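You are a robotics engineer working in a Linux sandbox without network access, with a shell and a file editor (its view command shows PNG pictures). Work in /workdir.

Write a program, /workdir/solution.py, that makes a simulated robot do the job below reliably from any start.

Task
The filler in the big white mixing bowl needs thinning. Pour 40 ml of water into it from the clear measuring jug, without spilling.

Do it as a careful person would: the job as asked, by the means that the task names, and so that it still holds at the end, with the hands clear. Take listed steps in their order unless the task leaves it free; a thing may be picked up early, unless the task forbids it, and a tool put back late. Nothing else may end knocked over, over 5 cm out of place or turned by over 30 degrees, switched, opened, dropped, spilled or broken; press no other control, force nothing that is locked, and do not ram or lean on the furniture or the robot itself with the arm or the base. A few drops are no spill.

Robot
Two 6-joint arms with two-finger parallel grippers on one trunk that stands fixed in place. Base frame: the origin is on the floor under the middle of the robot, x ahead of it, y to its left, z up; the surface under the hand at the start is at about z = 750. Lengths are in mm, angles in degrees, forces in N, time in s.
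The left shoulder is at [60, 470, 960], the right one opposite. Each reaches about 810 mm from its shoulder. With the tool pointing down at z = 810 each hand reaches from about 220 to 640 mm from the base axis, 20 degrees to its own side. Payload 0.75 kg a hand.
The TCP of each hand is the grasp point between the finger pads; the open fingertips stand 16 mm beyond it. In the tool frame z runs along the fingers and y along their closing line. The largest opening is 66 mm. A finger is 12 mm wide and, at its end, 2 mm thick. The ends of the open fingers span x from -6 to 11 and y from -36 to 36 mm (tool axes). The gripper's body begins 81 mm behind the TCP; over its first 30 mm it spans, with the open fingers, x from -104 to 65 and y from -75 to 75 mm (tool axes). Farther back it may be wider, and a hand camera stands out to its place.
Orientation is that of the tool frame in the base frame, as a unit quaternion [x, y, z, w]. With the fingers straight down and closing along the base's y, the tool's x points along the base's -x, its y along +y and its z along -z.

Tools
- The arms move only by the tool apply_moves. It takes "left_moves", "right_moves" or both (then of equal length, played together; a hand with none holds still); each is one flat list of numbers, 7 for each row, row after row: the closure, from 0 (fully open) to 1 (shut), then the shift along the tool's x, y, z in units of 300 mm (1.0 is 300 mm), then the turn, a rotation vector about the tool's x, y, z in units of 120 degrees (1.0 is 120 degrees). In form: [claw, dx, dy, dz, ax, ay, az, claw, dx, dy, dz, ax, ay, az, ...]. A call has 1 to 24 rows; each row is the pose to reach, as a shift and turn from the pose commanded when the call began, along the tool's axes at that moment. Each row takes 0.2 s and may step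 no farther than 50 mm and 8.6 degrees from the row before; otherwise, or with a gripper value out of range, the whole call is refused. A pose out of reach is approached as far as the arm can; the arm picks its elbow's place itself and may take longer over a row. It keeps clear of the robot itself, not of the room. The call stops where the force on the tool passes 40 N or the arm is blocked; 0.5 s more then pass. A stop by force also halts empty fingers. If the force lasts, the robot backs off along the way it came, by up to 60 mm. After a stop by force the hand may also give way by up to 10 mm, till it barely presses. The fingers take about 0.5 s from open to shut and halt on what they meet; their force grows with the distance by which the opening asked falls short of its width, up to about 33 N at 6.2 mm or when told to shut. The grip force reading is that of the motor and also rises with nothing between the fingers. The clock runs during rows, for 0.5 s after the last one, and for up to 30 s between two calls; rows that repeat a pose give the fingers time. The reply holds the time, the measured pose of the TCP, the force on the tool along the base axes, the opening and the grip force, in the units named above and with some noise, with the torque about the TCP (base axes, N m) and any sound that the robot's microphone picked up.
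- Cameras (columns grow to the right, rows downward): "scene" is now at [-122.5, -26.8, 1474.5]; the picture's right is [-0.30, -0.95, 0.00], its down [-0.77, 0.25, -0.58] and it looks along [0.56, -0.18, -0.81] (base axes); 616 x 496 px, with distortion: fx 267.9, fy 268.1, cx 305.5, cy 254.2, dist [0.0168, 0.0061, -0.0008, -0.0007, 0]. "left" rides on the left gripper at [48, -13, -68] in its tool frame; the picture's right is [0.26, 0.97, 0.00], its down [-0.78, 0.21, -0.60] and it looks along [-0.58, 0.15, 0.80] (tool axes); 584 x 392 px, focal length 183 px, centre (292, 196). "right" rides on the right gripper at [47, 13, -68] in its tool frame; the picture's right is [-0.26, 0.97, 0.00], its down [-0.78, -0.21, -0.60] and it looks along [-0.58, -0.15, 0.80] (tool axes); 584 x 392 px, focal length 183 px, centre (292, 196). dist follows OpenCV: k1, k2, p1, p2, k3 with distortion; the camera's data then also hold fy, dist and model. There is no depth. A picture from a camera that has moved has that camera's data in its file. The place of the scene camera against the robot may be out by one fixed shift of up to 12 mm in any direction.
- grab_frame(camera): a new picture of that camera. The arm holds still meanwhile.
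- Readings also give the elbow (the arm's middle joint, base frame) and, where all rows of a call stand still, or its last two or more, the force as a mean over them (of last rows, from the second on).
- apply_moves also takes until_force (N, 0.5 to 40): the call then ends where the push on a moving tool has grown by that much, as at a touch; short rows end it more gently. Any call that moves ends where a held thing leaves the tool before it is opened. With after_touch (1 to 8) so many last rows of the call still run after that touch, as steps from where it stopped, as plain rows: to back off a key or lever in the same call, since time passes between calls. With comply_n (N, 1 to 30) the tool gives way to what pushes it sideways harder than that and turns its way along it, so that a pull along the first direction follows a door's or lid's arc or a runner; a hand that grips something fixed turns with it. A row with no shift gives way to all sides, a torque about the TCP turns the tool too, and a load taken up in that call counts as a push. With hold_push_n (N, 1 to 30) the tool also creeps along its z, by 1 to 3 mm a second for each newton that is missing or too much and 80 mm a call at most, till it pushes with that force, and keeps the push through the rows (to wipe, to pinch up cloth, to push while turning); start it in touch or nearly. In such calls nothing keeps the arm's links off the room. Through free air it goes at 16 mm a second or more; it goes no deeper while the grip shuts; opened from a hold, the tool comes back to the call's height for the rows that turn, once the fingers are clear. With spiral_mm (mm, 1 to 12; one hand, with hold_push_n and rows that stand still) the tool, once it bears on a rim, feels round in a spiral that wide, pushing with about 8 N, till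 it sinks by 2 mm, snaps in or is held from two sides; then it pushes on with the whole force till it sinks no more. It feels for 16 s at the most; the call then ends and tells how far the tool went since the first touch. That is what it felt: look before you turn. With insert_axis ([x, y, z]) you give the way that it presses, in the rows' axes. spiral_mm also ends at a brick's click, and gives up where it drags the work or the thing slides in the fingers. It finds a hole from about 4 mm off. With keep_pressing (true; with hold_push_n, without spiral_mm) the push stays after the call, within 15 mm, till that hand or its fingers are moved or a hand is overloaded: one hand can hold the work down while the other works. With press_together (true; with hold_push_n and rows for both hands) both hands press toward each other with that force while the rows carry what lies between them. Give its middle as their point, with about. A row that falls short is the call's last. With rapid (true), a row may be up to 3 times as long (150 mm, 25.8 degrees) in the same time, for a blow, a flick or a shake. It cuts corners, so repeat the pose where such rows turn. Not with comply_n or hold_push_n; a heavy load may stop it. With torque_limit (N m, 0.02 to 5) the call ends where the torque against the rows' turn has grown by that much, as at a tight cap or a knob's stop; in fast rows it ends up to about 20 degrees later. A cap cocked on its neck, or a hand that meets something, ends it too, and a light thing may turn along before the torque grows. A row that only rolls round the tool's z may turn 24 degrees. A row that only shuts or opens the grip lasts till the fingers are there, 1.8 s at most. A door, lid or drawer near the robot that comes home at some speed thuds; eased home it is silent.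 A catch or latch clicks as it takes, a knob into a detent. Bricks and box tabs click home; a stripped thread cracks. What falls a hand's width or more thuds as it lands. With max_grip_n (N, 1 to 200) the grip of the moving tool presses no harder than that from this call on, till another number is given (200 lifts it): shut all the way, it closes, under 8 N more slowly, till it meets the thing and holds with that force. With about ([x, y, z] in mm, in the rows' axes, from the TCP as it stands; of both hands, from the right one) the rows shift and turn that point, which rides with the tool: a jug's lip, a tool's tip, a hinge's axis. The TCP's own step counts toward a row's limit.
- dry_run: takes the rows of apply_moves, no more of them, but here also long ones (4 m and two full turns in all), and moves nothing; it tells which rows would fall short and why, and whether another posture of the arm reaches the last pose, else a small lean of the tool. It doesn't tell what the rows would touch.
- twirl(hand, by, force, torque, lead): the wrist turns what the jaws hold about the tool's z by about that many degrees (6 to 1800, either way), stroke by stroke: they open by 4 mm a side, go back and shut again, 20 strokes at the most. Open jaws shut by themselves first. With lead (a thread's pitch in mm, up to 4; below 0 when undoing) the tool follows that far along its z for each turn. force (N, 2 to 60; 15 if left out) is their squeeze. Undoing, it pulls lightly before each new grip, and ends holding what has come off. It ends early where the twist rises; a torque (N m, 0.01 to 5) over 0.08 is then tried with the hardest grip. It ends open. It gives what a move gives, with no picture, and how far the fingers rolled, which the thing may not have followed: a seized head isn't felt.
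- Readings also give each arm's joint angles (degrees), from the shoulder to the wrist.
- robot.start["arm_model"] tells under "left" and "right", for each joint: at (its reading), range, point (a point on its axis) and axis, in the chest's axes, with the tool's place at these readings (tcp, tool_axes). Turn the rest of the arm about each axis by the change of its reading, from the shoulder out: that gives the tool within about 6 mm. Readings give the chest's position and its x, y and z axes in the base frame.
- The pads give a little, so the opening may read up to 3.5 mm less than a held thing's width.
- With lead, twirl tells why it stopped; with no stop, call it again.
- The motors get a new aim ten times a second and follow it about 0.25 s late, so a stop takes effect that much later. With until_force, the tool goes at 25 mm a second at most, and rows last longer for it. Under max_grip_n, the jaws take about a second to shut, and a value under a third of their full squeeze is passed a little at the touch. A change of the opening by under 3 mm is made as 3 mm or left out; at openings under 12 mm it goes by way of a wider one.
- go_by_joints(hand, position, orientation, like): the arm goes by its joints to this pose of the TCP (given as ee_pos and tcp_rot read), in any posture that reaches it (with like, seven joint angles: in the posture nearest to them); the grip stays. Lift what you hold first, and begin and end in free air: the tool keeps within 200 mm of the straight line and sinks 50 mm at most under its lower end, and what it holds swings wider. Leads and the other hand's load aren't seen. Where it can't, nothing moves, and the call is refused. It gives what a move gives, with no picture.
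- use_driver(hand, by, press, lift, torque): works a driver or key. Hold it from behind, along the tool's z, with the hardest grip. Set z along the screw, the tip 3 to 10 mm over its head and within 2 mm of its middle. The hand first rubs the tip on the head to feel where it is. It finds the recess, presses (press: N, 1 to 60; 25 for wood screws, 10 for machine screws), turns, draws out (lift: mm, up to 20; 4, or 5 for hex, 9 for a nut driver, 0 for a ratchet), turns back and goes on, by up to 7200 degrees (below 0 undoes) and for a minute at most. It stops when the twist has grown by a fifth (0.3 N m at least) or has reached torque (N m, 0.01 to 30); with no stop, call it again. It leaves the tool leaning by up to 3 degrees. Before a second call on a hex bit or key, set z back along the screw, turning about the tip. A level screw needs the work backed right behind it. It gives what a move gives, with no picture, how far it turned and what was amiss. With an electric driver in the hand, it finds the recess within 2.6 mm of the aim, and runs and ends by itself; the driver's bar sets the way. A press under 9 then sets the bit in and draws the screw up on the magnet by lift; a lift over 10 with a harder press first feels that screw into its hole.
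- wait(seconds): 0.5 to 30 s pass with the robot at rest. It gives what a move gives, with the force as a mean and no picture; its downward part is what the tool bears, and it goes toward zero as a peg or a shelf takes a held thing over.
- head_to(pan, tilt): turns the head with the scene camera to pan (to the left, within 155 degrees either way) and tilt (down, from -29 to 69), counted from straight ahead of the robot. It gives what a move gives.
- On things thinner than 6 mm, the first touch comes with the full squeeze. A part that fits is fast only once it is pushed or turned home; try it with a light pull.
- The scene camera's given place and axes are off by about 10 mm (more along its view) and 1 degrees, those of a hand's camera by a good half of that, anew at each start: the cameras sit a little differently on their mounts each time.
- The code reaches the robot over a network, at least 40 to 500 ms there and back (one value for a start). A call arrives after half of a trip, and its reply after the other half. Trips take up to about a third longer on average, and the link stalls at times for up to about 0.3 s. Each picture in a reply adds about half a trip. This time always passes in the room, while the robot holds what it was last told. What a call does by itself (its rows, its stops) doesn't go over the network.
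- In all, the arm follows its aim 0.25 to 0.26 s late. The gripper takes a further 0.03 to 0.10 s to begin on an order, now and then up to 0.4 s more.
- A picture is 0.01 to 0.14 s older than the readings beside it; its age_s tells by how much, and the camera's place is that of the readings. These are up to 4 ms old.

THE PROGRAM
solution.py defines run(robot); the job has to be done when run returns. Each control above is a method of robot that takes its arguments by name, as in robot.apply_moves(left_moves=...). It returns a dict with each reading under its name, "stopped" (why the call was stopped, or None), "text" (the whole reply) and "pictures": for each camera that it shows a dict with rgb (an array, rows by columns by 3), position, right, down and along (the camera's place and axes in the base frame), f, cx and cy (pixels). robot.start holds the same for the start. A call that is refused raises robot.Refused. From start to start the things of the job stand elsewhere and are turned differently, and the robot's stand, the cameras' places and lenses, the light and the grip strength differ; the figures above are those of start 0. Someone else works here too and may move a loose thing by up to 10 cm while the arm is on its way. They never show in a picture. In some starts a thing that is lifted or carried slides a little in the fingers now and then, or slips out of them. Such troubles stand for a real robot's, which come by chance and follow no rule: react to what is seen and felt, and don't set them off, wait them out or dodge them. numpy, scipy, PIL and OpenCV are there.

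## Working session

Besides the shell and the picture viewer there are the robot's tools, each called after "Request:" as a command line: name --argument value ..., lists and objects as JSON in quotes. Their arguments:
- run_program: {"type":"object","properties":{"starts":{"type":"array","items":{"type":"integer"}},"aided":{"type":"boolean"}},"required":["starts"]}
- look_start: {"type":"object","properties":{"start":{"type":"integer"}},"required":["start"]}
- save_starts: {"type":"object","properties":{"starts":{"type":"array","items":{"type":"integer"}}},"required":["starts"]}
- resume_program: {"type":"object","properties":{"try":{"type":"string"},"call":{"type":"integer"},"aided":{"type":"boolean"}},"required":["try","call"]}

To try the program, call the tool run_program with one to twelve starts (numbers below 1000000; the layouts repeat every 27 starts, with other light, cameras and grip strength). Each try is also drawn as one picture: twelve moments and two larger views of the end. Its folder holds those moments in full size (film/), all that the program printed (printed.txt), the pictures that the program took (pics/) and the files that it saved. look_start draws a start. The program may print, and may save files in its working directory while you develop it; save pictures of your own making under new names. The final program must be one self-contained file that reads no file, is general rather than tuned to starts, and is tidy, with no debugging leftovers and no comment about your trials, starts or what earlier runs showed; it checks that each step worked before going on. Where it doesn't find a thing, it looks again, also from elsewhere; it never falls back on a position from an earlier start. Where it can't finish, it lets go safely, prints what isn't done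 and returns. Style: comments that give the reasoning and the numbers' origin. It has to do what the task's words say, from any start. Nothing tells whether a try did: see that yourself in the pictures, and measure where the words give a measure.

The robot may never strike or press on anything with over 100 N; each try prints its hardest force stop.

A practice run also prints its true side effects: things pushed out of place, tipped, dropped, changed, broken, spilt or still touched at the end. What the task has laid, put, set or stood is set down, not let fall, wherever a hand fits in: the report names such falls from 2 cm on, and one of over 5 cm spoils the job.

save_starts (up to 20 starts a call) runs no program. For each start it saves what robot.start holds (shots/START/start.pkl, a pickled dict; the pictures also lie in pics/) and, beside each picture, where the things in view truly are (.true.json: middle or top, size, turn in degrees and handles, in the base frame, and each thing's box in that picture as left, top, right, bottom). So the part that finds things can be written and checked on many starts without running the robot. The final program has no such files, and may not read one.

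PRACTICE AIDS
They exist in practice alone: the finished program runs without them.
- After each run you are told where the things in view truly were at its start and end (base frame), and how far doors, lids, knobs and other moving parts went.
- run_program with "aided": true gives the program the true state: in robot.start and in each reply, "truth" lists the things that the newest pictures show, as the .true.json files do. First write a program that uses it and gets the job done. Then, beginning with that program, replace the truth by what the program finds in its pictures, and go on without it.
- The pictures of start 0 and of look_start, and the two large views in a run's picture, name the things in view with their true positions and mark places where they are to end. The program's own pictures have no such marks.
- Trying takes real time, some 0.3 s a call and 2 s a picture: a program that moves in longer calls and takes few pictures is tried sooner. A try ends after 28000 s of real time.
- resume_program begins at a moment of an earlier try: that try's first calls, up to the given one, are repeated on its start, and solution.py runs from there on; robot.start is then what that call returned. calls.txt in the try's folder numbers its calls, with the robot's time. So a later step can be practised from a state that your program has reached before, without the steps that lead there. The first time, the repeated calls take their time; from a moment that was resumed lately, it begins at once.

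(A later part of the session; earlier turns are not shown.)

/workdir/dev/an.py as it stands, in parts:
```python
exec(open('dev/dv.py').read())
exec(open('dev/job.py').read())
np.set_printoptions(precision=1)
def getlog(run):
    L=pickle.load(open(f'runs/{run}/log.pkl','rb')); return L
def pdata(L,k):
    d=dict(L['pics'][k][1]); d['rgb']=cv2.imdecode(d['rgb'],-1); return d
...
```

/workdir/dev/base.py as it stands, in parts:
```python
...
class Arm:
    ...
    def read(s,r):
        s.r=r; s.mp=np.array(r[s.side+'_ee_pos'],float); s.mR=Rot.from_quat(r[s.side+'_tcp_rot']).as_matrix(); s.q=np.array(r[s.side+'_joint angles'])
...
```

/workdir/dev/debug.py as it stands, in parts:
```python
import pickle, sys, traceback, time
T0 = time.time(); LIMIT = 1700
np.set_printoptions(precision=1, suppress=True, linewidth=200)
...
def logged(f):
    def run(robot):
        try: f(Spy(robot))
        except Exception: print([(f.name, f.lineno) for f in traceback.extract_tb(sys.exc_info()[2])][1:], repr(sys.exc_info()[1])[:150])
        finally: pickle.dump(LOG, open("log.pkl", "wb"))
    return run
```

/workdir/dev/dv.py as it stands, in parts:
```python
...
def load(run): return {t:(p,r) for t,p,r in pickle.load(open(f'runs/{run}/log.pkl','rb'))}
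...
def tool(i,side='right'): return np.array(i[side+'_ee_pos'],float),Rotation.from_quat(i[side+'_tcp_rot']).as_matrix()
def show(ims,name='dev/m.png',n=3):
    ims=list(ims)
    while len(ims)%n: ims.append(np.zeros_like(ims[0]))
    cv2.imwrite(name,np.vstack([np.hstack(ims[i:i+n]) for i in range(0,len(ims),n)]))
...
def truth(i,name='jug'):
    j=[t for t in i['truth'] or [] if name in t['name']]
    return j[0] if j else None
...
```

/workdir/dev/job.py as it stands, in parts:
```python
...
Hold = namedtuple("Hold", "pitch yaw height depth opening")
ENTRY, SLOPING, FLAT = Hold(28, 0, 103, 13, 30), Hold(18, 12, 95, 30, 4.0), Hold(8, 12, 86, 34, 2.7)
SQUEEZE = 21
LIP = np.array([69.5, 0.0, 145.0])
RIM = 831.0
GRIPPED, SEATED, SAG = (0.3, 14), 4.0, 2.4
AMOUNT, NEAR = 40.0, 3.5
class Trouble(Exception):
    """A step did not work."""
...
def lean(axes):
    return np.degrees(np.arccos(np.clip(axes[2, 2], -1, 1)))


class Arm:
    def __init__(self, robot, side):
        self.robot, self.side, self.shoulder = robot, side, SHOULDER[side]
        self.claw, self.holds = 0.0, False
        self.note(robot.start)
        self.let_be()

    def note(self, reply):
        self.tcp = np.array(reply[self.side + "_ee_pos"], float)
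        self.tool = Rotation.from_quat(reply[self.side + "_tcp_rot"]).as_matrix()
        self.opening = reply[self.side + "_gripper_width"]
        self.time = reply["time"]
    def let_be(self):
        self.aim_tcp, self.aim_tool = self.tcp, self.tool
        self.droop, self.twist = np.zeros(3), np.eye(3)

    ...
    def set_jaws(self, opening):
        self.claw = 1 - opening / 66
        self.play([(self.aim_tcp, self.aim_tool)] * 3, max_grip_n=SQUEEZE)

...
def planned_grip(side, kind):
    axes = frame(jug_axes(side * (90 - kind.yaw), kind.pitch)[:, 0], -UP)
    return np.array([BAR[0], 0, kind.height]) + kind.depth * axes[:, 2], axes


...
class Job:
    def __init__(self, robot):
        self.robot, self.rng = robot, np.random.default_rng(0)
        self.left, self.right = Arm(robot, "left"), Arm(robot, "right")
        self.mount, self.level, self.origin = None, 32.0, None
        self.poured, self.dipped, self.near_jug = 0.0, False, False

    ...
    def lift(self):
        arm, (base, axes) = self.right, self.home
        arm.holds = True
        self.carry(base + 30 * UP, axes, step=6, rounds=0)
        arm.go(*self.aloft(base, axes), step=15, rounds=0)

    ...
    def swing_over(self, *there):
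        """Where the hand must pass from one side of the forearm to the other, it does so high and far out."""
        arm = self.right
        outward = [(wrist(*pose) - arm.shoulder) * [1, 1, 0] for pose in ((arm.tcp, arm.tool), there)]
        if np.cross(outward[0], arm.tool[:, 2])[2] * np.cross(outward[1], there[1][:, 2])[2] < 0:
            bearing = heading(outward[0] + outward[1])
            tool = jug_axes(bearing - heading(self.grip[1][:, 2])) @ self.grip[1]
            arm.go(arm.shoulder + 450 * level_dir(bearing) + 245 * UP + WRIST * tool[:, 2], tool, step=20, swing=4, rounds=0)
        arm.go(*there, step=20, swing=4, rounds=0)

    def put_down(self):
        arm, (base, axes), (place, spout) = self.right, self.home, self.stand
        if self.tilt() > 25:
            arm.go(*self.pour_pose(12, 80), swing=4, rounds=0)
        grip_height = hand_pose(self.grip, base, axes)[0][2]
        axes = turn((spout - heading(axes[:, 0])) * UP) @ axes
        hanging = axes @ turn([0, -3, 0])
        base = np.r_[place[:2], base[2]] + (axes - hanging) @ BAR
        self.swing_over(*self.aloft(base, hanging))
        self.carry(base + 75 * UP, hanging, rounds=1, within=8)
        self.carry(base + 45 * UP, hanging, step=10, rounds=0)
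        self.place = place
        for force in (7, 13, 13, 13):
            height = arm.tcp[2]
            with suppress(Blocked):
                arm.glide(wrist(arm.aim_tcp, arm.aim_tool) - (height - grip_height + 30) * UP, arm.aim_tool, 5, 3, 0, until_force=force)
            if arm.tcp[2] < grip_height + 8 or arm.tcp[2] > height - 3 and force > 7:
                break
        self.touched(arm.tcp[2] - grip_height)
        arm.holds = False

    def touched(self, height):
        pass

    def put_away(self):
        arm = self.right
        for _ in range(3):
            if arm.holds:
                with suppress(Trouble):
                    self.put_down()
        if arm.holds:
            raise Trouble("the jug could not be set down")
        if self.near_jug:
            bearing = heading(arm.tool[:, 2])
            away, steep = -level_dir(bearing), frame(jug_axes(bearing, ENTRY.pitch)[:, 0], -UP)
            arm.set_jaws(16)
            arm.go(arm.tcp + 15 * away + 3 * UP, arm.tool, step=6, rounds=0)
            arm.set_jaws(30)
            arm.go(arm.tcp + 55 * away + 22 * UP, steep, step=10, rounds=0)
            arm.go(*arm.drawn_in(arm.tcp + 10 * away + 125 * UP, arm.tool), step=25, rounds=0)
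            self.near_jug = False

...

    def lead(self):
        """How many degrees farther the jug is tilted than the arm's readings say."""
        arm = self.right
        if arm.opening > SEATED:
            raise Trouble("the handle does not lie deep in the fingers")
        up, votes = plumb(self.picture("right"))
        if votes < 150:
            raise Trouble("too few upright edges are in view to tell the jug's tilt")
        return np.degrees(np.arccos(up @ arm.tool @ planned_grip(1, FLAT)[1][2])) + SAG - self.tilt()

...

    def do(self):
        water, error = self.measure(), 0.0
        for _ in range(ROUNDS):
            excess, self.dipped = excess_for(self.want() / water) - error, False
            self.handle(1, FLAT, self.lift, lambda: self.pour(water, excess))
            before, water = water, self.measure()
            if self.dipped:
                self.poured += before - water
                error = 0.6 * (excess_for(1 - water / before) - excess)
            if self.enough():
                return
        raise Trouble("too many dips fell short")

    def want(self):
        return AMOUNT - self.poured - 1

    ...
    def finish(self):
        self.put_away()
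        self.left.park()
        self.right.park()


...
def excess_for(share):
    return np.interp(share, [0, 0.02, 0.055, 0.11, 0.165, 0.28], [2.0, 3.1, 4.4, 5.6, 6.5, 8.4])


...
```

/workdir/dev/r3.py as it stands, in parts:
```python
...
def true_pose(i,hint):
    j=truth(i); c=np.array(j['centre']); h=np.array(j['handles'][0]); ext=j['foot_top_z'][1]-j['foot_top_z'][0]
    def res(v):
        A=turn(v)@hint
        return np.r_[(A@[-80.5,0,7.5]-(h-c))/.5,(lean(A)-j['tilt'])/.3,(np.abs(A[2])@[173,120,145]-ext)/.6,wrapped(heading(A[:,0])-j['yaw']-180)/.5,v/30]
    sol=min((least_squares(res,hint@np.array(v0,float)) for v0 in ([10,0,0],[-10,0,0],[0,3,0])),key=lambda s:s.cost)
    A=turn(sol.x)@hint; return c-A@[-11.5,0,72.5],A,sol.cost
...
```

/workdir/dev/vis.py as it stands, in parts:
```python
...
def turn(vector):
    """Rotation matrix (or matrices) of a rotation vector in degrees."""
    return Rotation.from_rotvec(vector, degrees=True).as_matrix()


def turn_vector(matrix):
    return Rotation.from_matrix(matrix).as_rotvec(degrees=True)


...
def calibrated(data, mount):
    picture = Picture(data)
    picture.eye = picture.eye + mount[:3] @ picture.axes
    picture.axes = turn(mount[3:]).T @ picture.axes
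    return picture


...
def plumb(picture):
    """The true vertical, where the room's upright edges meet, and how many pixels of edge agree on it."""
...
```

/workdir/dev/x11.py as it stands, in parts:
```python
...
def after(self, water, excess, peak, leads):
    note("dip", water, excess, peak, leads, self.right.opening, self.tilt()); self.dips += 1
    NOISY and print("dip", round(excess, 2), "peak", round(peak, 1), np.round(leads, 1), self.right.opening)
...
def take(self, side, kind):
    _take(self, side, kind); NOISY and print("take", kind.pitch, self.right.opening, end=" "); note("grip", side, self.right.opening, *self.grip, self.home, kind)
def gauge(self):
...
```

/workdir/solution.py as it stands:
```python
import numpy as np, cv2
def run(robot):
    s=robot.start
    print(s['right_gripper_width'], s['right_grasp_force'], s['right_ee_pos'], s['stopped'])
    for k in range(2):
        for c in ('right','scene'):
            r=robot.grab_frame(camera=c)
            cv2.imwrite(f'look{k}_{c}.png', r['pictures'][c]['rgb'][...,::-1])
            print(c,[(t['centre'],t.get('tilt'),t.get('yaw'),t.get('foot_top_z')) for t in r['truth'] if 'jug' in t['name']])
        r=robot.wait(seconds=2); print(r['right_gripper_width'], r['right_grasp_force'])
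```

View /workdir/dev/m.png

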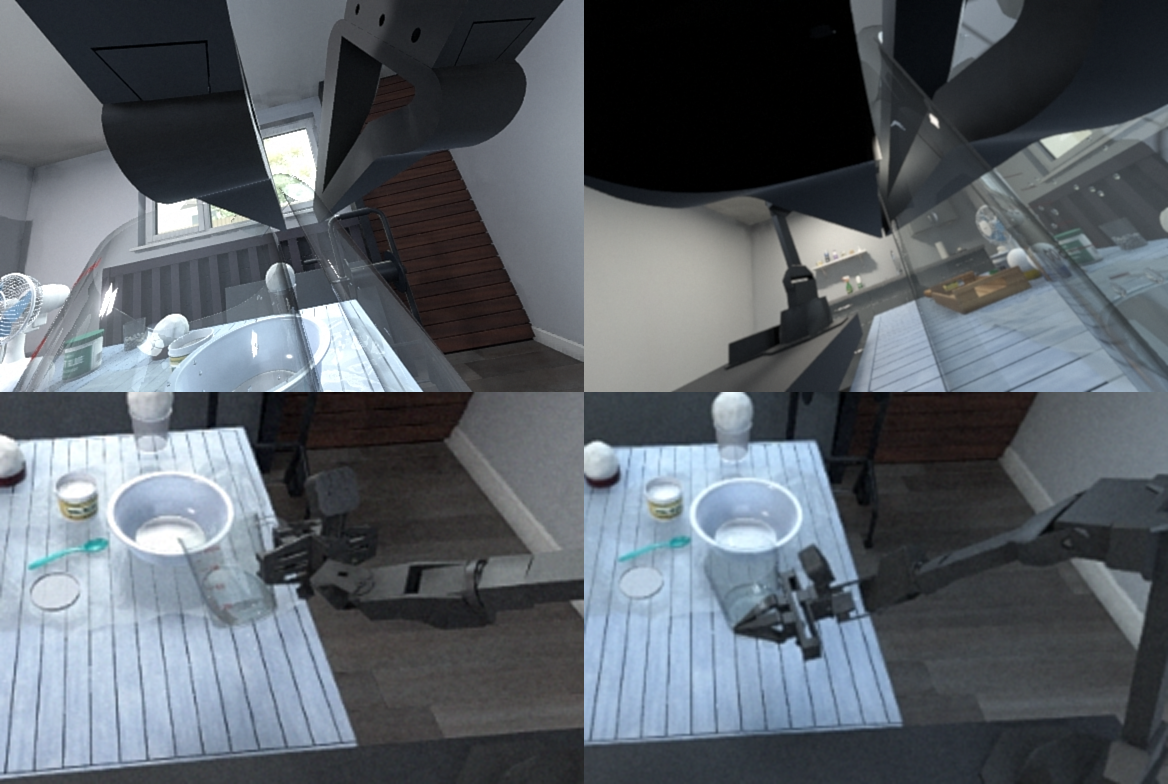

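```bash
cd /workdir && cat dev/dv.py | head -60; cat dev/r3.py
```

```text
import pickle,sys,time,json,glob
exec(open('dev/vis.py').read())
np.set_printoptions(precision=2, suppress=True, linewidth=170)
from scipy.optimize import least_squares
def load(run): return {t:(p,r) for t,p,r in pickle.load(open(f'runs/{run}/log.pkl','rb'))}
S6=[f'006_start{s}' for s in (1,2,4,7,11,14,15,18,21,23,25,26)]
def tool(i,side='right'): return np.array(i[side+'_ee_pos'],float),Rotation.from_quat(i[side+'_tcp_rot']).as_matrix()
def show(ims,name='dev/m.png',n=3):
    ims=list(ims)
    while len(ims)%n: ims.append(np.zeros_like(ims[0]))
    cv2.imwrite(name,np.vstack([np.hstack(ims[i:i+n]) for i in range(0,len(ims),n)]))
COL={'bright':(0,0,255),'finger':(0,255,255),'dark':(0,255,255),'line':(0,255,0),'blue':(255,0,255),'tint':(0,128,255),'red':(255,255,0)}
def draw(pic,model,state,size=480,box=None,flip=True,enh=False,text='',dots=True):
    o=model.outline(pic,state); uv,n=normals(pic,model,state,o); H,W=pic.rgb.shape[:2]
    if box is None:
        a=uv[(uv[:,0]>0)&(uv[:,0]<W)&(uv[:,1]>0)&(uv[:,1]<H)]
        if len(a)<2: a=np.array([[0,0],[W,H]])
        c=(a.min(0)+a.max(0))/2; h=(a.max(0)-a.min(0)).max()/2+8
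    else: c=np.array(box[:2]); h=box[2]
    s=size/(2*h)*(-1 if flip else 1); M=np.array([[s,0,size/2-s*c[0]],[0,s,size/2-s*c[1]]])
    im=cv2.warpAffine(cv2.cvtColor(pic.rgb,cv2.COLOR_RGB2BGR),M,(size,size),flags=cv2.INTER_CUBIC)
    if enh: im=np.clip(128+2.5*(im.astype(np.float32)-cv2.GaussianBlur(im,(0,0),25)),0,255).astype(np.uint8)
    for q,cue in zip(uv@M[:,:2].T+M[:,2],o.cues):
        if dots and np.abs(q).max()<5000: cv2.circle(im,(int(q[0]*16),int(q[1]*16)),20,COL[cue],-1,cv2.LINE_AA,4)
    cv2.putText(im,text,(4,16),0,0.55,(0,0,255),2)
    return im
def truth(i,name='jug'):
    j=[t for t in i['truth'] or [] if name in t['name']]
    return j[0] if j else None
def jaxes(spout,tilt=0): return turn(UP*spout)@turn([0,tilt,0])
def jtruth(i):
    j=truth(i); R=jaxes(j['yaw']+180); return np.array(j['centre'])-R@[-11.5,0,72.5],R
def mount(p,i,rng):
    pic=Picture(p); m=Fingers(pic,*tool(i),i['right_gripper_width'])
    return refine(pic,m,search(pic,m,m.expected,m.prior,rng,blurs=(8,8,6,6,4,4,3,3,2,2,1.3,1.3)),(3,2,1,1))[0]
exec(open('dev/an.py').read())
def true_pose(i,hint):
    j=truth(i); c=np.array(j['centre']); h=np.array(j['handles'][0]); ext=j['foot_top_z'][1]-j['foot_top_z'][0]
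    def res(v):
        A=turn(v)@hint
        return np.r_[(A@[-80.5,0,7.5]-(h-c))/.5,(lean(A)-j['tilt'])/.3,(np.abs(A[2])@[173,120,145]-ext)/.6,wrapped(heading(A[:,0])-j['yaw']-180)/.5,v/30]
    sol=min((least_squares(res,hint@np.array(v0,float)) for v0 in ([10,0,0],[-10,0,0],[0,3,0])),key=lambda s:s.cost)
    A=turn(sol.x)@hint; return c-A@[-11.5,0,72.5],A,sol.cost
if __name__=='__main__':
  for r in sys.argv[1:]:
    L=getlog(r); print('==',r); last=None; out=''
    for k,(c,d,i) in enumerate(L['pics']):
        g=[(p,a) for cc,p,a in L['notes'] if a[0]=='grip' and p<=k]
        if c!='right' or not g or i['right_gripper_width']>20 or not truth(i): continue
        p,a=g[-1]; P,R=tool(i); hint=R@a[4].T; b,A,cost=true_pose(i,hint)
        v=np.r_[R.T@(b+A@BAR-P),turn_vector(hint.T@A)]
        if last is None or last[0]!=p: out+=f'\n g{a[1]}'
        if last is None or last[0]!=p or np.abs(v-last[1]).max()>2.5: out+=f" [{k} {lean(hint):.0f}° bar{v[:3].round().astype(int).tolist()} rot{v[3:].round().astype(int).tolist()} w{i['right_gripper_width']}]".replace(', ',',')
        last=p,v
    print(out[1:])
```

```bash
cd /workdir && python3 - <<'E'
import re
s=open('dev/an.py').read()
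s=s.replace("L=pickle.load(open(f'runs/{run}/log.pkl','rb')); return L","import os; f=f'runs/{run}/rec.pkl'; return pickle.load(open(f if os.path.exists(f) else f.replace('rec.','log.'),'rb'))")
open('dev/an.py','w').write(s)
E
cat > dev/r6.py <<'E'
exec(open('dev/r3.py').read().split("if __name__")[0])
import re
for r in sys.argv[1:]:
    L=getlog(r); print('==',r)
    mt=[f['state'] for f in L['fits'] if f['kind']=='Fingers'][0]
    txt=open(f'runs/{r}/printed.txt').read()
    W=[float(x) for x in re.findall(r'water ([\d.]+)',txt)]; E=[float(x) for x in re.findall(r'dip ([\d.]+)',txt)]
    seq=[];cur=[]
    for k,(c,d,i) in enumerate(L['pics']):
        if c=='right' and i['right_gripper_width']<12 and truth(i) and truth(i).get('tilt',0)>20: cur.append(k)
        elif c=='right' and cur: seq.append(cur); cur=[]
    for n,ks in enumerate(seq):
        out=[]
        for k in ks:
            c,d,i=L['pics'][k]; P,R=tool(i); pic=calibrated(pdata(L,k),mt); up,v=plumb(pic)
            G=planned_grip(1,FLAT)[1]; hint=R@G.T
            b,A,cost=true_pose(i,hint)
            out.append((np.degrees(np.arccos(up@R@G[2])),truth(i)['tilt'],lean(A),i['right_gripper_width']))
        o=np.array(out); Rt=turn(turn_vector(np.eye(3)))
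        T=Rotation.align_vectors([UP],[up])[0].as_matrix()
        rot=turn_vector((T@hint).T@A)
        s=f"sag {(o[:,1]-o[:,0]).round(1)} mean {(o[:,1]-o[:,0]).mean():.2f} w {o[:,3]} rot {rot.round()}"
        if n<len(E) and n+1<len(W): s+=f" true excess {E[n]+(o[:,1]-o[:,0]).mean()-2.4:.1f} share {1-W[n+1]/W[n]:.3f} V {W[n]}"
        print(s)
E
python3 dev/r6.py 044_start{400,402,404,405,408,414}
```

```text
== 044_start400
sag [3.5 3.8 3.6 3.4] mean 3.57 w [2.  2.  1.6 1.6] rot [-7.  3. -5.] true excess 8.0 share 0.216 V 202.3
== 044_start402
sag [3.  2.7 2.2 2.9] mean 2.70 w [1.9 1.7 1.7 1.7] rot [-4.  3. -4.] true excess 6.7 share 0.154 V 230.6
sag [3.5 3.6 3.7 3.7] mean 3.63 w [1.4 1.4 1.4 1.4] rot [-7.  3. -4.] true excess 5.2 share 0.084 V 195.0
sag [3.2 3.1 2.4 3.3] mean 3.01 w [1.2 1.2 1.2 1.2] rot [-4.  3. -1.] true excess 6.7 share 0.176 V 178.6
== 044_start404
sag [2.7 2.7 2.9 2.6] mean 2.73 w [2.2 2.2 2.2 2.2] rot [ 1.  3. -7.] true excess 7.0 share 0.195 V 210.3
sag [3.3 3.8 3.2 3.6] mean 3.48 w [1.8 1.8 1.8 1.8] rot [-2.  3. -6.] true excess 5.1 share 0.086 V 169.3
sag [4.4 3.3 3.5 3.3] mean 3.64 w [1.4 1.  1.  1. ] rot [-5.  3. -4.] true excess 8.3 share 0.234 V 154.7
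== 044_start405
sag [3.3 3.9 3.9 3. ] mean 3.52 w [2.1 2.1 2.1 2.1] rot [-3.  3. -4.] true excess 7.4 share 0.200 V 240.0
sag [6.6 5.5 4.5 5.1] mean 5.43 w [1.1 0.9 0.9 0.9] rot [-12.   4.  -1.] true excess 6.9 share 0.146 V 192.1
== 044_start408
sag [3.1 3.2 3.1 2. ] mean 2.86 w [1.6 1.6 1.6 1.6] rot [ 2.  2. -3.] true excess 7.5 share 0.183 V 187.5
sag [3.4 3.3 2.9 2.8] mean 3.09 w [2.3 2.3 2.3 2.3] rot [ 3.  3. -7.] true excess 3.9 share 0.018 V 153.2
sag [3.1 3.4 2.7 3. ] mean 3.06 w [1.8 1.8 1.6 1.6] rot [ 1.  3. -4.] true excess 7.8 share 0.210 V 150.5
== 044_start414
sag [3.  3.2 2.2 2.5] mean 2.74 w [1.7 1.7 1.7 1.7] rot [ 2.  3. -3.] true excess 6.6 share 0.143 V 248.4
sag [2.2 2.5 1.8 2.8] mean 2.33 w [2.  2.  1.8 1.8] rot [ 2.  3. -5.] true excess 3.8 share 0.071 V 213.0
sag [2.6 2.5 2.5 2.4] mean 2.49 w [1.7 1.7 1.7 1.7] rot [ 2.  2. -4.] true excess 6.2 share 0.146 V 197.9
```

```bash
cd /workdir && cat > dev/a5.py <<'E'
exec(open('dev/an.py').read())
ims=[]
for r,n in (('044_start405',1),('044_start402',0),('044_start414',1)):
    L=getlog(r); seq=[];cur=[]
    for k,(c,d,i) in enumerate(L['pics']):
        if c=='right' and i['right_gripper_width']<12 and truth(i) and truth(i).get('tilt',0)>20: cur.append(k)
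        elif c=='right' and cur: seq.append(cur); cur=[]
    for k in (seq[n][0],seq[n][-1]): ims.append(cv2.cvtColor(pdata(L,k)['rgb'],cv2.COLOR_RGB2BGR)[::-1,::-1].copy())
show(ims,n=2)
E
python3 dev/a5.py
```

```text
(no output)
```

View /workdir/dev/m.png

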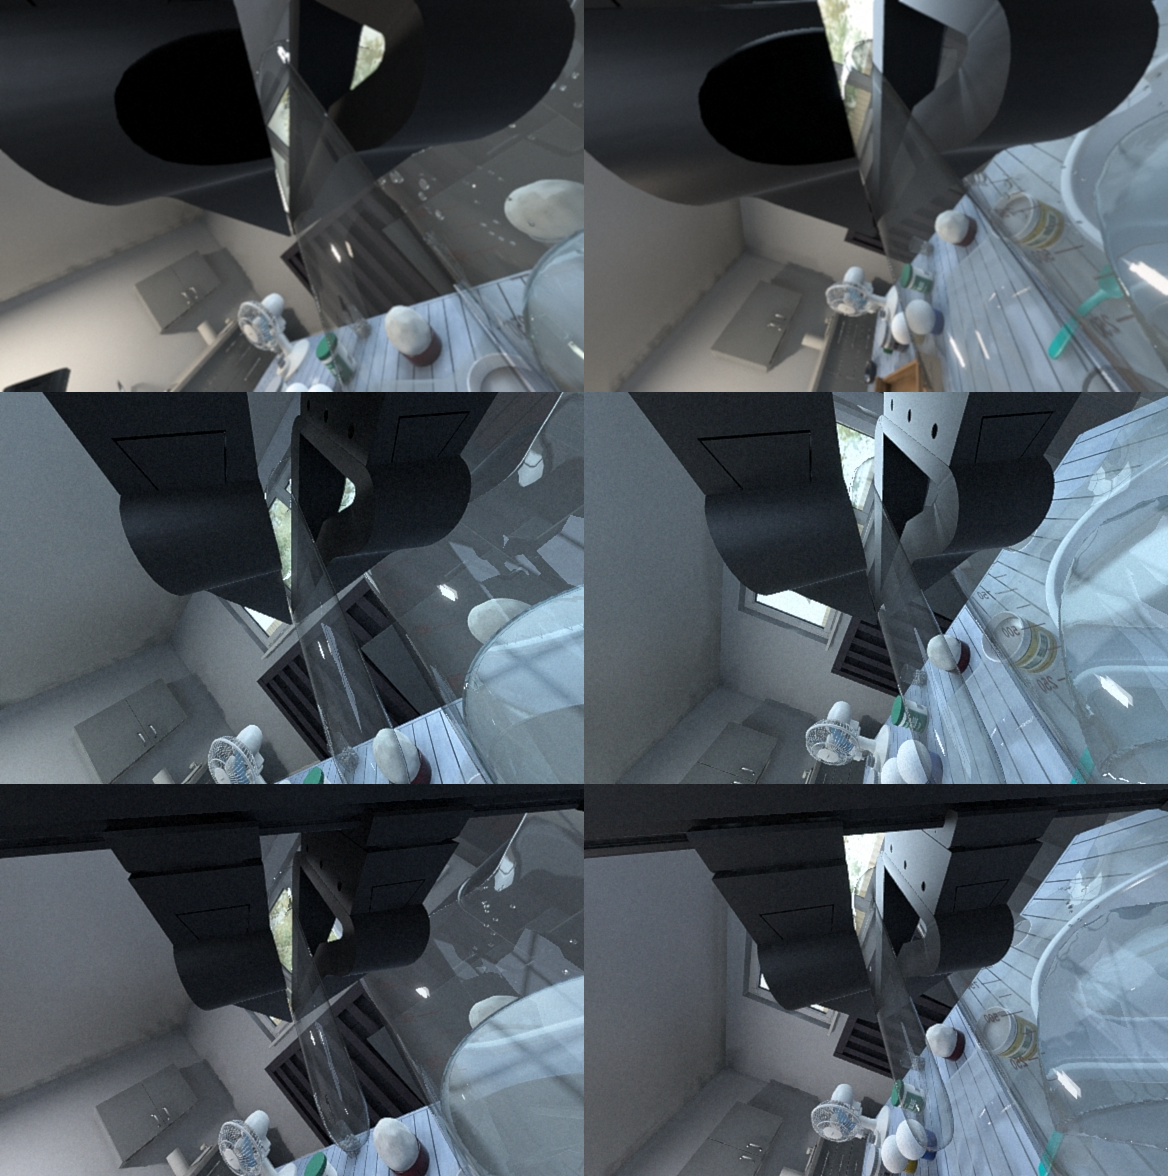

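```bash
cd /workdir && grep -n "FLAT\b.*=\|SAG\|def planned_grip" -A1 dev/job_039.py | head -30; cat > dev/r7.py <<'E'
exec(open('dev/r3.py').read().split("if __name__")[0])
G=planned_grip(1,FLAT._replace(yaw=0))[1]
for r in sys.argv[1:]:
    L=getlog(r); 
    mt=[f['state'] for f in L['fits'] if f['kind']=='Fingers'][0]
    seq=[];cur=[]
    for k,(c,d,i) in enumerate(L['pics']):
        if c=='right' and i['right_gripper_width']<12 and truth(i) and truth(i).get('tilt',0)>20: cur.append(k)
        elif c=='right' and cur: seq.append(cur); cur=[]
    for n,ks in enumerate(seq):
        out=[]
        for k in ks:
            c,d,i=L['pics'][k]; P,R=tool(i); pic=calibrated(pdata(L,k),mt); up,v=plumb(pic)
            hint=R@G.T
            b,A,cost=true_pose(i,hint)
            out.append((np.degrees(np.arccos(up@R@G[2])),truth(i)['tilt'],lean(A),i['right_gripper_width']))
        o=np.array(out)
        T=Rotation.align_vectors([UP],[up])[0].as_matrix()
        rot=turn_vector((T@hint).T@A)
        print(r[-3:],f"{i['right_grasp_force']:.0f}N sag {(o[:,1]-o[:,0]).mean():.2f} w {o[[0,-1],3]} rot {rot.round()}")
E
python3 dev/r7.py 039_start40{0..7}
```

```text
11:FLAT, SLOPING, STEEP = (8, 86, 19), (18, 90, 11), (28, 103, 13)
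12-LIP = np.array([69.5, 0.0, 145.0])
--
14:GRIPPED, SEATED, SAG = (0.6, 14), 5.3, 2.74
15-AMOUNT, NEAR = 40.0, 3.5
--
153:def planned_grip(side, kind):
154-    pitch, height, depth = kind
--
457:        return np.degrees(np.arccos(up @ arm.tool @ planned_grip(1, FLAT)[1][2])) + SAG - self.tilt()
458-
400 33N sag 2.33 w [2. 2.] rot [-8.  3.  6.]
400 33N sag 2.55 w [3.1 3.1] rot [-7.  3.  3.]
400 33N sag 3.00 w [3.1 3.1] rot [-2.  3.  3.]
401 31N sag 2.81 w [2.8 2.8] rot [2. 2. 2.]
401 32N sag 2.83 w [1.6 1.6] rot [-5.  3.  4.]
401 32N sag 2.67 w [1.6 1.6] rot [-2.  2.  6.]
402 26N sag 2.77 w [4.1 4.1] rot [-3.  3.  0.]
402 26N sag 2.54 w [3.4 2.9] rot [-3.  3.  3.]
402 26N sag 3.04 w [2.9 2.9] rot [-9.  3.  0.]
403 22N sag 3.23 w [4.2 4.2] rot [2. 3. 0.]
403 22N sag 3.12 w [4.6 4.6] rot [ 3.  3. -0.]
403 22N sag 3.20 w [4.2 4.2] rot [ 2.  3. -1.]
404 33N sag 2.44 w [2.9 2. ] rot [-5.  3.  4.]
404 32N sag 2.25 w [1.4 1.4] rot [-4.  3.  6.]
404 34N sag 2.82 w [3.2 3.2] rot [1. 3. 0.]
405 33N sag 3.03 w [2.5 2.5] rot [-11.   3.   5.]
405 33N sag 2.82 w [3.2 3.2] rot [-5.  2.  1.]
405 33N sag 3.10 w [2.9 2.9] rot [-11.   3.   4.]
406 25N sag 3.24 w [4.  3.9] rot [ 2.  3. -1.]
406 25N sag 3.05 w [3.4 3.4] rot [1. 3. 0.]
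406 24N sag 2.90 w [3.8 3.8] rot [ 3.  3. -1.]
407 34N sag 2.60 w [3.9 3.9] rot [-1.  2.  1.]
407 33N sag 2.57 w [3.6 3.6] rot [-1.  2.  1.]
407 33N sag 2.61 w [3.9 3.9] rot [-0.  3. -1.]
```

```bash
cd /workdir && cp dev/job.py dev/job_044.py && python3 - <<'E'
s=open('dev/job.py').read()
def rep(a,b):
    global s
    assert s.count(a)==1,(a,s.count(a)); s=s.replace(a,b)
rep("Hold(8, 12, 86, 34, 2.7)\nSQUEEZE = 21\n","Hold(8, 12, 86, 29, 3.6)\n")
rep("GRIPPED, SEATED, SAG = (0.3, 14), 4.0, 2.4","GRIPPED, SEATED, SAG = (0.3, 14), 4.3, 2.8")
rep("* 3, max_grip_n=SQUEEZE)","* 3)")
rep("self.claw, self.holds = 0.0, False","self.claw, self.slipped = 0.0, False")
rep('''                self.let_be()
            if self.holds and (self.opening < GRIPPED[0] or "left the tool" in (reply["stopped"] or "")):
                self.holds = False
                raise Trouble("the jug slipped out of the fingers")
            if reply["stopped"]:
''','''                self.let_be()
                self.slipped |= "left the tool" in reply["stopped"]
''')
rep("self.poured, self.dipped, self.near_jug = 0.0, False, False","self.poured, self.dipped, self.near_jug, self.lifted = 0.0, False, False, False")
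rep("        arm.holds = True\n","        self.lifted, arm.slipped = True, False\n")
rep("        self.touched(arm.tcp[2] - grip_height)\n        arm.holds = False\n","        self.touched(arm.tcp[2] - grip_height)\n        self.lifted = False\n")
rep("            if arm.holds:\n                with","            if self.lifted:\n                with")
rep("        if arm.holds:\n            raise","        if self.lifted:\n            raise")
rep('''        arm = self.right
        if arm.opening > SEATED:
            raise Trouble("the handle does not lie deep in the fingers")
        up, votes''','''        arm = self.right
        self.check_grip()
        up, votes''')
rep('''        if arm.opening > SEATED:
            raise Trouble("the handle does not lie deep in the fingers")
        self.over_bowl''','''        self.check_grip()
        self.over_bowl''')
rep('''    def lead(self):''','''    def check_grip(self):
        if self.right.slipped or not GRIPPED[0] < self.right.opening < SEATED:
            raise Trouble("the handle does not lie firmly in the fingers")

    def lead(self):''')
rep("[0, 0.02, 0.055, 0.11, 0.165, 0.28], [2.0, 3.1, 4.4, 5.6, 6.5, 8.4]","[0, 0.02, 0.045, 0.085, 0.16, 0.235], [2.2, 3.1, 4.0, 5.0, 6.5, 8.2]")
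rep("AMOUNT - self.poured - 1","AMOUNT - self.poured - (3 if self.poured < 10 else 1)")
open('dev/job.py','w').write(s)
x=open('dev/x11.py').read()
x=x.replace("self.home, kind)","self.home, tuple(kind))").replace("; self.dips += 1","")
x=x[:x.index("def do(self)")]+'''for f in (touched, after, take, gauge, plan_stand): setattr(Job, f.__name__, f)
NOISY = True
def experiment(robot):
    job = Job(robot); job.do(); job.finish(); print("POURED", round(job.poured, 1))
run = logged(experiment)
'''
open('dev/x12.py','w').write(x)
E
sed -i 's/LIMIT = 1700/LIMIT = 1900/' dev/debug.py
cat dev/vis.py dev/job.py dev/debug.py dev/x12.py > solution.py; grep -n "holds" solution.py; python3 -c "exec(open('solution.py').read())"
```

```text
(no output)
```

Request:
run_program --starts '[400,401,405,416,418,421,422,403]' --aided true

```text
start 400: the program ran to its end; ended at 360 s after 173 calls; force stops 0; side effects: none; picture: runs/047_start400/film.png
truly, at the start (base frame, mm): measuring jug middle [392.0, -81.0, 822.0], turned 94.0 degrees; plastic mixing bowl middle [675.0, -94.0, 790.0], turned -90.0 degrees; tub lid middle [557.0, 133.0, 755.0], turned -90.0 degrees
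truly, at the end (base frame, mm): measuring jug middle [387.0, -95.0, 822.0], turned -139.0 degrees; plastic mixing bowl middle [675.0, -94.0, 791.0], turned -90.0 degrees
take 18 2.3 water 202.2 at 112
take 8 3.1 dip 7.02 peak 10.3 [-0.6 -1.1 -0.6 -0.8] 2.3
water 166.0 at 237
take 8 3.1 dip 3.01 peak 6.1 [-0.5 -0.7 -1.1 -0.7] 2.0
water 163.9 at 354
POURED 38.3

start 401: the program ran to its end; ended at 318 s after 168 calls; force stops 0; side effects: none; picture: runs/047_start401/film.png
truly, at the start (base frame, mm): measuring jug middle [395.0, -144.0, 822.0], turned -94.0 degrees; plastic mixing bowl middle [675.0, -94.0, 790.0], turned -90.0 degrees; tub lid middle [557.0, 133.0, 755.0], turned -90.0 degrees; plastic spoon middle [650.0, 109.0, 758.0], turned -72.0 degrees
truly, at the end (base frame, mm): measuring jug middle [408.0, -166.0, 822.0], turned -146.0 degrees; plastic mixing bowl middle [675.0, -94.0, 791.0], turned -90.0 degrees
take 18 3.6 water 216.1 at 94
take 8 2.8 dip 6.75 peak 11.1 [0.7 0.5 1.7 0.3] 1.6
water 181.7 at 204
take 8 2.4 dip 3.47 peak 6.9 [0.7 0.6 0.7 0.6] 1.6
water 173.7 at 312
POURED 42.3

start 405: the program ran to its end; ended at 161 s after 90 calls; force stops 0; side effects: water jug tipped; spilled 229 ml or g; water jug is still touched; something was spilt; picture: runs/047_start405/film.png
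truly, at the start (base frame, mm): measuring jug middle [326.0, -51.0, 822.0], turned 95.0 degrees; plastic mixing bowl middle [625.0, -94.0, 790.0], turned -90.0 degrees; tub lid middle [507.0, 133.0, 755.0], turned -90.0 degrees; plastic spoon middle [600.0, 109.0, 758.0], turned -72.0 degrees
truly, at the end (base frame, mm): measuring jug middle [234.0, -120.0, 814.0], turned 163.0 degrees; plastic mixing bowl middle [625.0, -94.0, 790.0], turned -90.0 degrees; plastic drop sheet middle [646.0, 38.0, 752.0], its own corners [[421.0, 388.0, 764.0], [432.0, -309.0, 756.0], [857.0, -302.0, 751.0], [809.0, 383.0, 757.0]], 100% lying open; plastic spoon middle [600.0, 109.0, 758.0], turned -72.0 degrees; tub lid middle [507.0, 133.0, 755.0], turned -90.0 degrees; filler tub middle [732.0, 87.0, 786.0], turned -76.0 degrees; wooden tray middle [525.0, 625.0, 781.0], turned -90.0 degrees
take 18 2.7 [('experiment', 1024), ('do', 934), ('measure', 709), ('locate', 658)] Trouble('the bowl and the standing jug were not found')

start 416: the program ran to its end; ended at 222 s after 112 calls; force stops 0; side effects: none; picture: runs/047_start416/film.png
truly, at the start (base frame, mm): measuring jug middle [369.0, 0.0, 822.0], turned -176.0 degrees; plastic mixing bowl middle [675.0, -94.0, 790.0], turned -90.0 degrees; tub lid middle [557.0, 133.0, 755.0], turned -90.0 degrees; plastic spoon middle [650.0, 109.0, 758.0], turned -72.0 degrees
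truly, at the end (base frame, mm): measuring jug middle [390.0, -38.0, 822.0], turned -148.0 degrees; plastic mixing bowl middle [675.0, -94.0, 791.0], turned -90.0 degrees
take 18 3.4 water 254.1 at 102
take 8 2.9 dip 6.21 peak 9.6 [8.8 2.8 2.8 3. ] 0.8
water 207.5 at 216
POURED 46.6

start 418: the program ran to its end; ended at 371 s after 203 calls; force stops 0; side effects: none; picture: runs/047_start418/film.png
truly, at the start (base frame, mm): measuring jug middle [365.0, -79.0, 822.0], turned -76.0 degrees; plastic mixing bowl middle [675.0, -194.0, 790.0], turned -90.0 degrees; tub lid middle [557.0, 33.0, 755.0], turned -90.0 degrees
truly, at the end (base frame, mm): measuring jug middle [405.0, -63.0, 822.0], turned -150.0 degrees; plastic mixing bowl middle [675.0, -194.0, 791.0], turned -90.0 degrees; wooden tray middle [575.0, 525.0, 781.0], turned -90.0 degrees
take 28 9.1 take 18 3.9 water 227.2 at 140
take 8 2.9 dip 6.56 peak 9.2 [3.2 3.  3.  3. ] 2.1
water 193.3 at 252
take 8 2.9 dip 3.51 peak 6.8 [3.2 2.9 3.  3. ] 2.1
water 185.5 at 365
POURED 41.7

start 421: the program ran to its end; ended at 427 s after 213 calls; force stops 0; side effects: none; picture: runs/047_start421/film.png
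truly, at the start (base frame, mm): measuring jug middle [325.0, -115.0, 822.0], turned -73.0 degrees; plastic mixing bowl middle [625.0, -194.0, 790.0], turned -90.0 degrees; tub lid middle [507.0, 33.0, 755.0], turned -90.0 degrees
truly, at the end (base frame, mm): measuring jug middle [371.0, -91.0, 823.0], turned -146.0 degrees; plastic mixing bowl middle [625.0, -195.0, 791.0], turned -90.0 degrees; wooden tray middle [525.0, 525.0, 781.0], turned -90.0 degrees
take 18 4.2 water 229.5 at 122
take 8 3.5 dip 6.53 peak 9.5 [-2.8 -2.8 -2.8 -2.8] 2.4
take 18 3.1 water 195.7 at 306
take 8 3.1 dip 3.51 peak 6.3 [-3.  -3.  -2.9 -2.8] 2.4
water 188.6 at 421
POURED 40.9

start 422: the program ran to its end; ended at 429 s after 208 calls; force stops 0; side effects: none; picture: runs/047_start422/film.png
truly, at the start (base frame, mm): measuring jug middle [302.0, 12.0, 822.0], turned 89.0 degrees; plastic mixing bowl middle [625.0, -94.0, 790.0], turned -90.0 degrees; tub lid middle [507.0, 133.0, 755.0], turned -90.0 degrees; plastic spoon middle [600.0, 109.0, 758.0], turned -72.0 degrees; plastic drop sheet middle [646.0, 38.0, 752.0], its own corners [[421.0, 388.0, 764.0], [432.0, -309.0, 756.0], [857.0, -302.0, 751.0], [809.0, 383.0, 757.0]], 100% lying open
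truly, at the end (base frame, mm): measuring jug middle [337.0, -34.0, 822.0], turned -145.0 degrees; plastic mixing bowl middle [625.0, -95.0, 790.0], turned -90.0 degrees; tub lid middle [507.0, 133.0, 755.0], turned -90.0 degrees; wooden tray middle [525.0, 625.0, 781.0], turned -90.0 degrees
take 28 9.6 take 28 9.6 take 18 2.6 water 196.5 at 188
take 8 3.4 dip 7.14 peak 10.3 [-0.4 -0.1  0.  -0.2] 2.3
water 160.7 at 306
take 8 2.6 dip 3.17 peak 6.3 [-0.7 -0.5 -0.6 -0.6] 1.8
water 156.9 at 423
POURED 39.6

start 403: the program ran to its end; ended at 629 s after 337 calls; force stops 0; side effects: none; picture: runs/047_start403/film.png
truly, at the start (base frame, mm): measuring jug middle [393.0, -158.0, 822.0], turned 85.0 degrees; plastic mixing bowl middle [675.0, -144.0, 790.0], turned -90.0 degrees; tub lid middle [557.0, 83.0, 755.0], turned -90.0 degrees
truly, at the end (base frame, mm): measuring jug middle [365.0, -152.0, 822.0], turned -142.0 degrees; plastic mixing bowl middle [675.0, -144.0, 791.0], turned -90.0 degrees; wooden tray middle [575.0, 575.0, 781.0], turned -90.0 degrees
take 18 2.7 water 187.4 at 103
take 8 2.7 dip 7.35 peak 10.6 [-0.5 -0.5 -0.1 -0.2] 2.3
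take 18 3.4 take 18 3.4 take 18 3.8 take 18 3.8 take 18 3.0 take 18 3.4 take 18 3.8 take 18 3.4 [('experiment', 1024), ('do', 938), ('measure', 714)] Trouble('the water in the jug could not be measured')
```

```bash
cd /workdir && cat > dev/a6.py <<'E'
exec(open('dev/an.py').read())
L=getlog('047_start405')
for n,(name,w,r) in list(enumerate(L['calls']))[10:48]:
    if name!='grab_frame': print(n+1,name[:5],round(r['time']),np.array(r['right_ee_pos']),np.array(r['right_joint angles'])[[0,1,3,4,5,6]].round(),np.array(r['right_wrist_force']).round(),r['right_gripper_width'],round(r['right_grasp_force']),(r['stopped'] or '')[20:70])
for k,(c,d,i) in enumerate(L['pics'][:10]):
    j=truth(i); print(k,c,i['call'],j and (j['centre'],j.get('tilt'),j['yaw']))
print([(c,a) for c,p,a in L['notes'] if a[0] in('stand','touch')])
E
python3 dev/a6.py
```

```text
12 apply 26 [277.9  25.4 871.3] [ 85.  41.  84. -69.  66. 122.] [0. 3. 4.] 30.0 0 
13 apply 26 [279.4  24.5 867.1] [ 84.  42.  84. -69.  66. 122.] [-1.  0.  4.] 30.0 0 
15 apply 29 [308.7  21.6 849. ] [ 81.  44.  84. -71.  63. 123.] [ -4. -16.   5.] 30.0 0 
16 apply 31 [328.2  22.3 837.8] [ 79.  52.  70. -64.  73. 120.] [ -4. -20.   5.] 30.0 0 
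17 apply 33 [337.5  20.  828.5] [ 80.  57.  68. -73.  78. 125.] [ -2. -20.   7.] 30.0 0 
18 apply 34 [336.1  22.6 830.6] [ 80.  57.  68. -73.  78. 126.] [-0. -3.  2.] 30.0 0 
19 apply 35 [335.7  22.7 830.5] [ 80.  57.  68. -73.  78. 126.] [ 0. -6.  3.] 16.0 0 
20 apply 37 [347.1  20.  827. ] [ 79.  58.  68. -74.  77. 126.] [-2. -8.  4.] 16.0 0 
21 apply 38 [349.3  20.2 827.3] [ 79.  58.  68. -74.  77. 125.] [-0. -3.  6.] 2.7 33 
22 apply 40 [348.5  17.5 829.1] [ 79.  57.  68. -74.  77. 124.] [  5.  22. -16.] 2.5 34 
23 apply 43 [345.9  13.8 975.9] [ 79.  41.  68. -71.  82. 108.] [  1.   1. -13.] 1.3 34 
24 apply 48 [ 357.9  103.6 1104.1] [62. 21. 77.  0. 13.  1.] [ 3. 10. -9.] 1.3 33 
25 apply 51 [257.6 -82.1 996.2] [  38.   12.  114.   78.   71. -121.] [ 9. 10. -7.] 1.3 33 
26 apply 54 [256.1 -84.1 902.6] [  38.   25.  118.   84.   69. -140.] [1. 0. 3.] 1.3 33 
27 apply 55 [256.1 -84.3 873.5] [  38.   29.  118.   86.   69. -145.] [ 0. -0.  4.] 1.3 33 
28 apply 57 [254.3 -85.5 855.3] [  38.   32.  118.   87.   69. -147.] [-0.  0. -4.] 1.3 34 ght hand): the force on the tool changed by as muc
29 apply 58 [256.5 -83.8 847. ] [  38.   34.  118.   88.   69. -151.] [ 0.  1. -2.] 1.3 33 ght hand): the force on the tool changed by as muc
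30 apply 60 [256.8 -83.5 846.1] [  38.   34.  117.   88.   69. -152.] [3. 2. 0.] 1.3 33 ght hand): the force on the tool changed by as muc
32 apply 61 [257.1 -83.5 846.2] [  38.   34.  117.   88.   69. -151.] [ 3.  1. -1.] 16.3 0 
33 apply 62 [264.8 -95.7 845.7] [  35.   34.  117.   86.   70. -150.] [ 6.  5. -6.] 16.3 0 
34 apply 64 [264.3 -96.8 845.2] [  35.   34.  118.   86.   70. -150.] [ 7.  5. -8.] 30.2 0 
35 apply 66 [ 287.9 -144.9  861.7] [  28.   26.  119.   73.   68. -140.] [ 4.  3. -8.] 30.2 0 
36 apply 68 [ 293.3 -153.8  978.7] [  27.   11.  114.   66.   77. -118.] [-1.  0. -9.] 30.2 0 
37 apply 70 [ 381.5 -148.6 1010. ] [ 38.  14.  83.  17.  77. -70.] [-13. -11.  -6.] 65.9 0 
39 apply 73 [ 315.8 -149.  1000.7] [ 49.   1. 102.   6.  62. -18.] [11. 11.  3.] 65.9 0 
41 apply 76 [ 259.2 -109.3 1010.7] [ 66.   2.  99. -12.  66.  45.] [ -4. -12.  -5.] 65.9 0 
43 apply 78 [ 259.2 -109.  1011. ] [ 66.   2.  99. -12.  66.  45.] [ -4. -11.  -4.] 65.9 0 
44 apply 81 [ 328.9 -419.9 1091.4] [ 10. -16. 101.   0.  96.  10.] [-11.  -1.  -9.] 65.9 0 
45 head_ 82 [ 329.1 -419.9 1091.6] [ 10. -16. 100.   0.  96.  10.] [-10.  -2.  -8.] 65.9 0 
47 apply 88 [ 412.5  -92.2 1009.7] [50. 22. 71. -9. 72. 32.] [-12. -15.  -5.] 65.9 0 
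0 scene 3 ([326.0, -51.0, 822.0], 0, 95.0)
1 right 5 ([326.0, -51.0, 822.0], 0, 95.0)
2 right 7 ([326.0, -51.0, 822.0], 0, 95.0)
3 right 10 ([326.0, -51.0, 822.0], 0, 95.0)
4 right 13 ([326.0, -51.0, 822.0], 0, 95.0)
5 right 30 ([334.0, -64.0, 834.0], 18, -141.0)
6 right 37 ([235.0, -122.0, 815.0], 86, 163.0)
7 right 39 ([235.0, -122.0, 815.0], 86, 163.0)
8 right 41 ([235.0, -122.0, 815.0], 86, 163.0)
9 scene 45 ([235.0, -122.0, 815.0], 86, 163.0)
[(8, ('stand', array([342.7, -53.9, 750. ]), 40)), (31, ('touch', np.float64(18.800000000000068)))]
```

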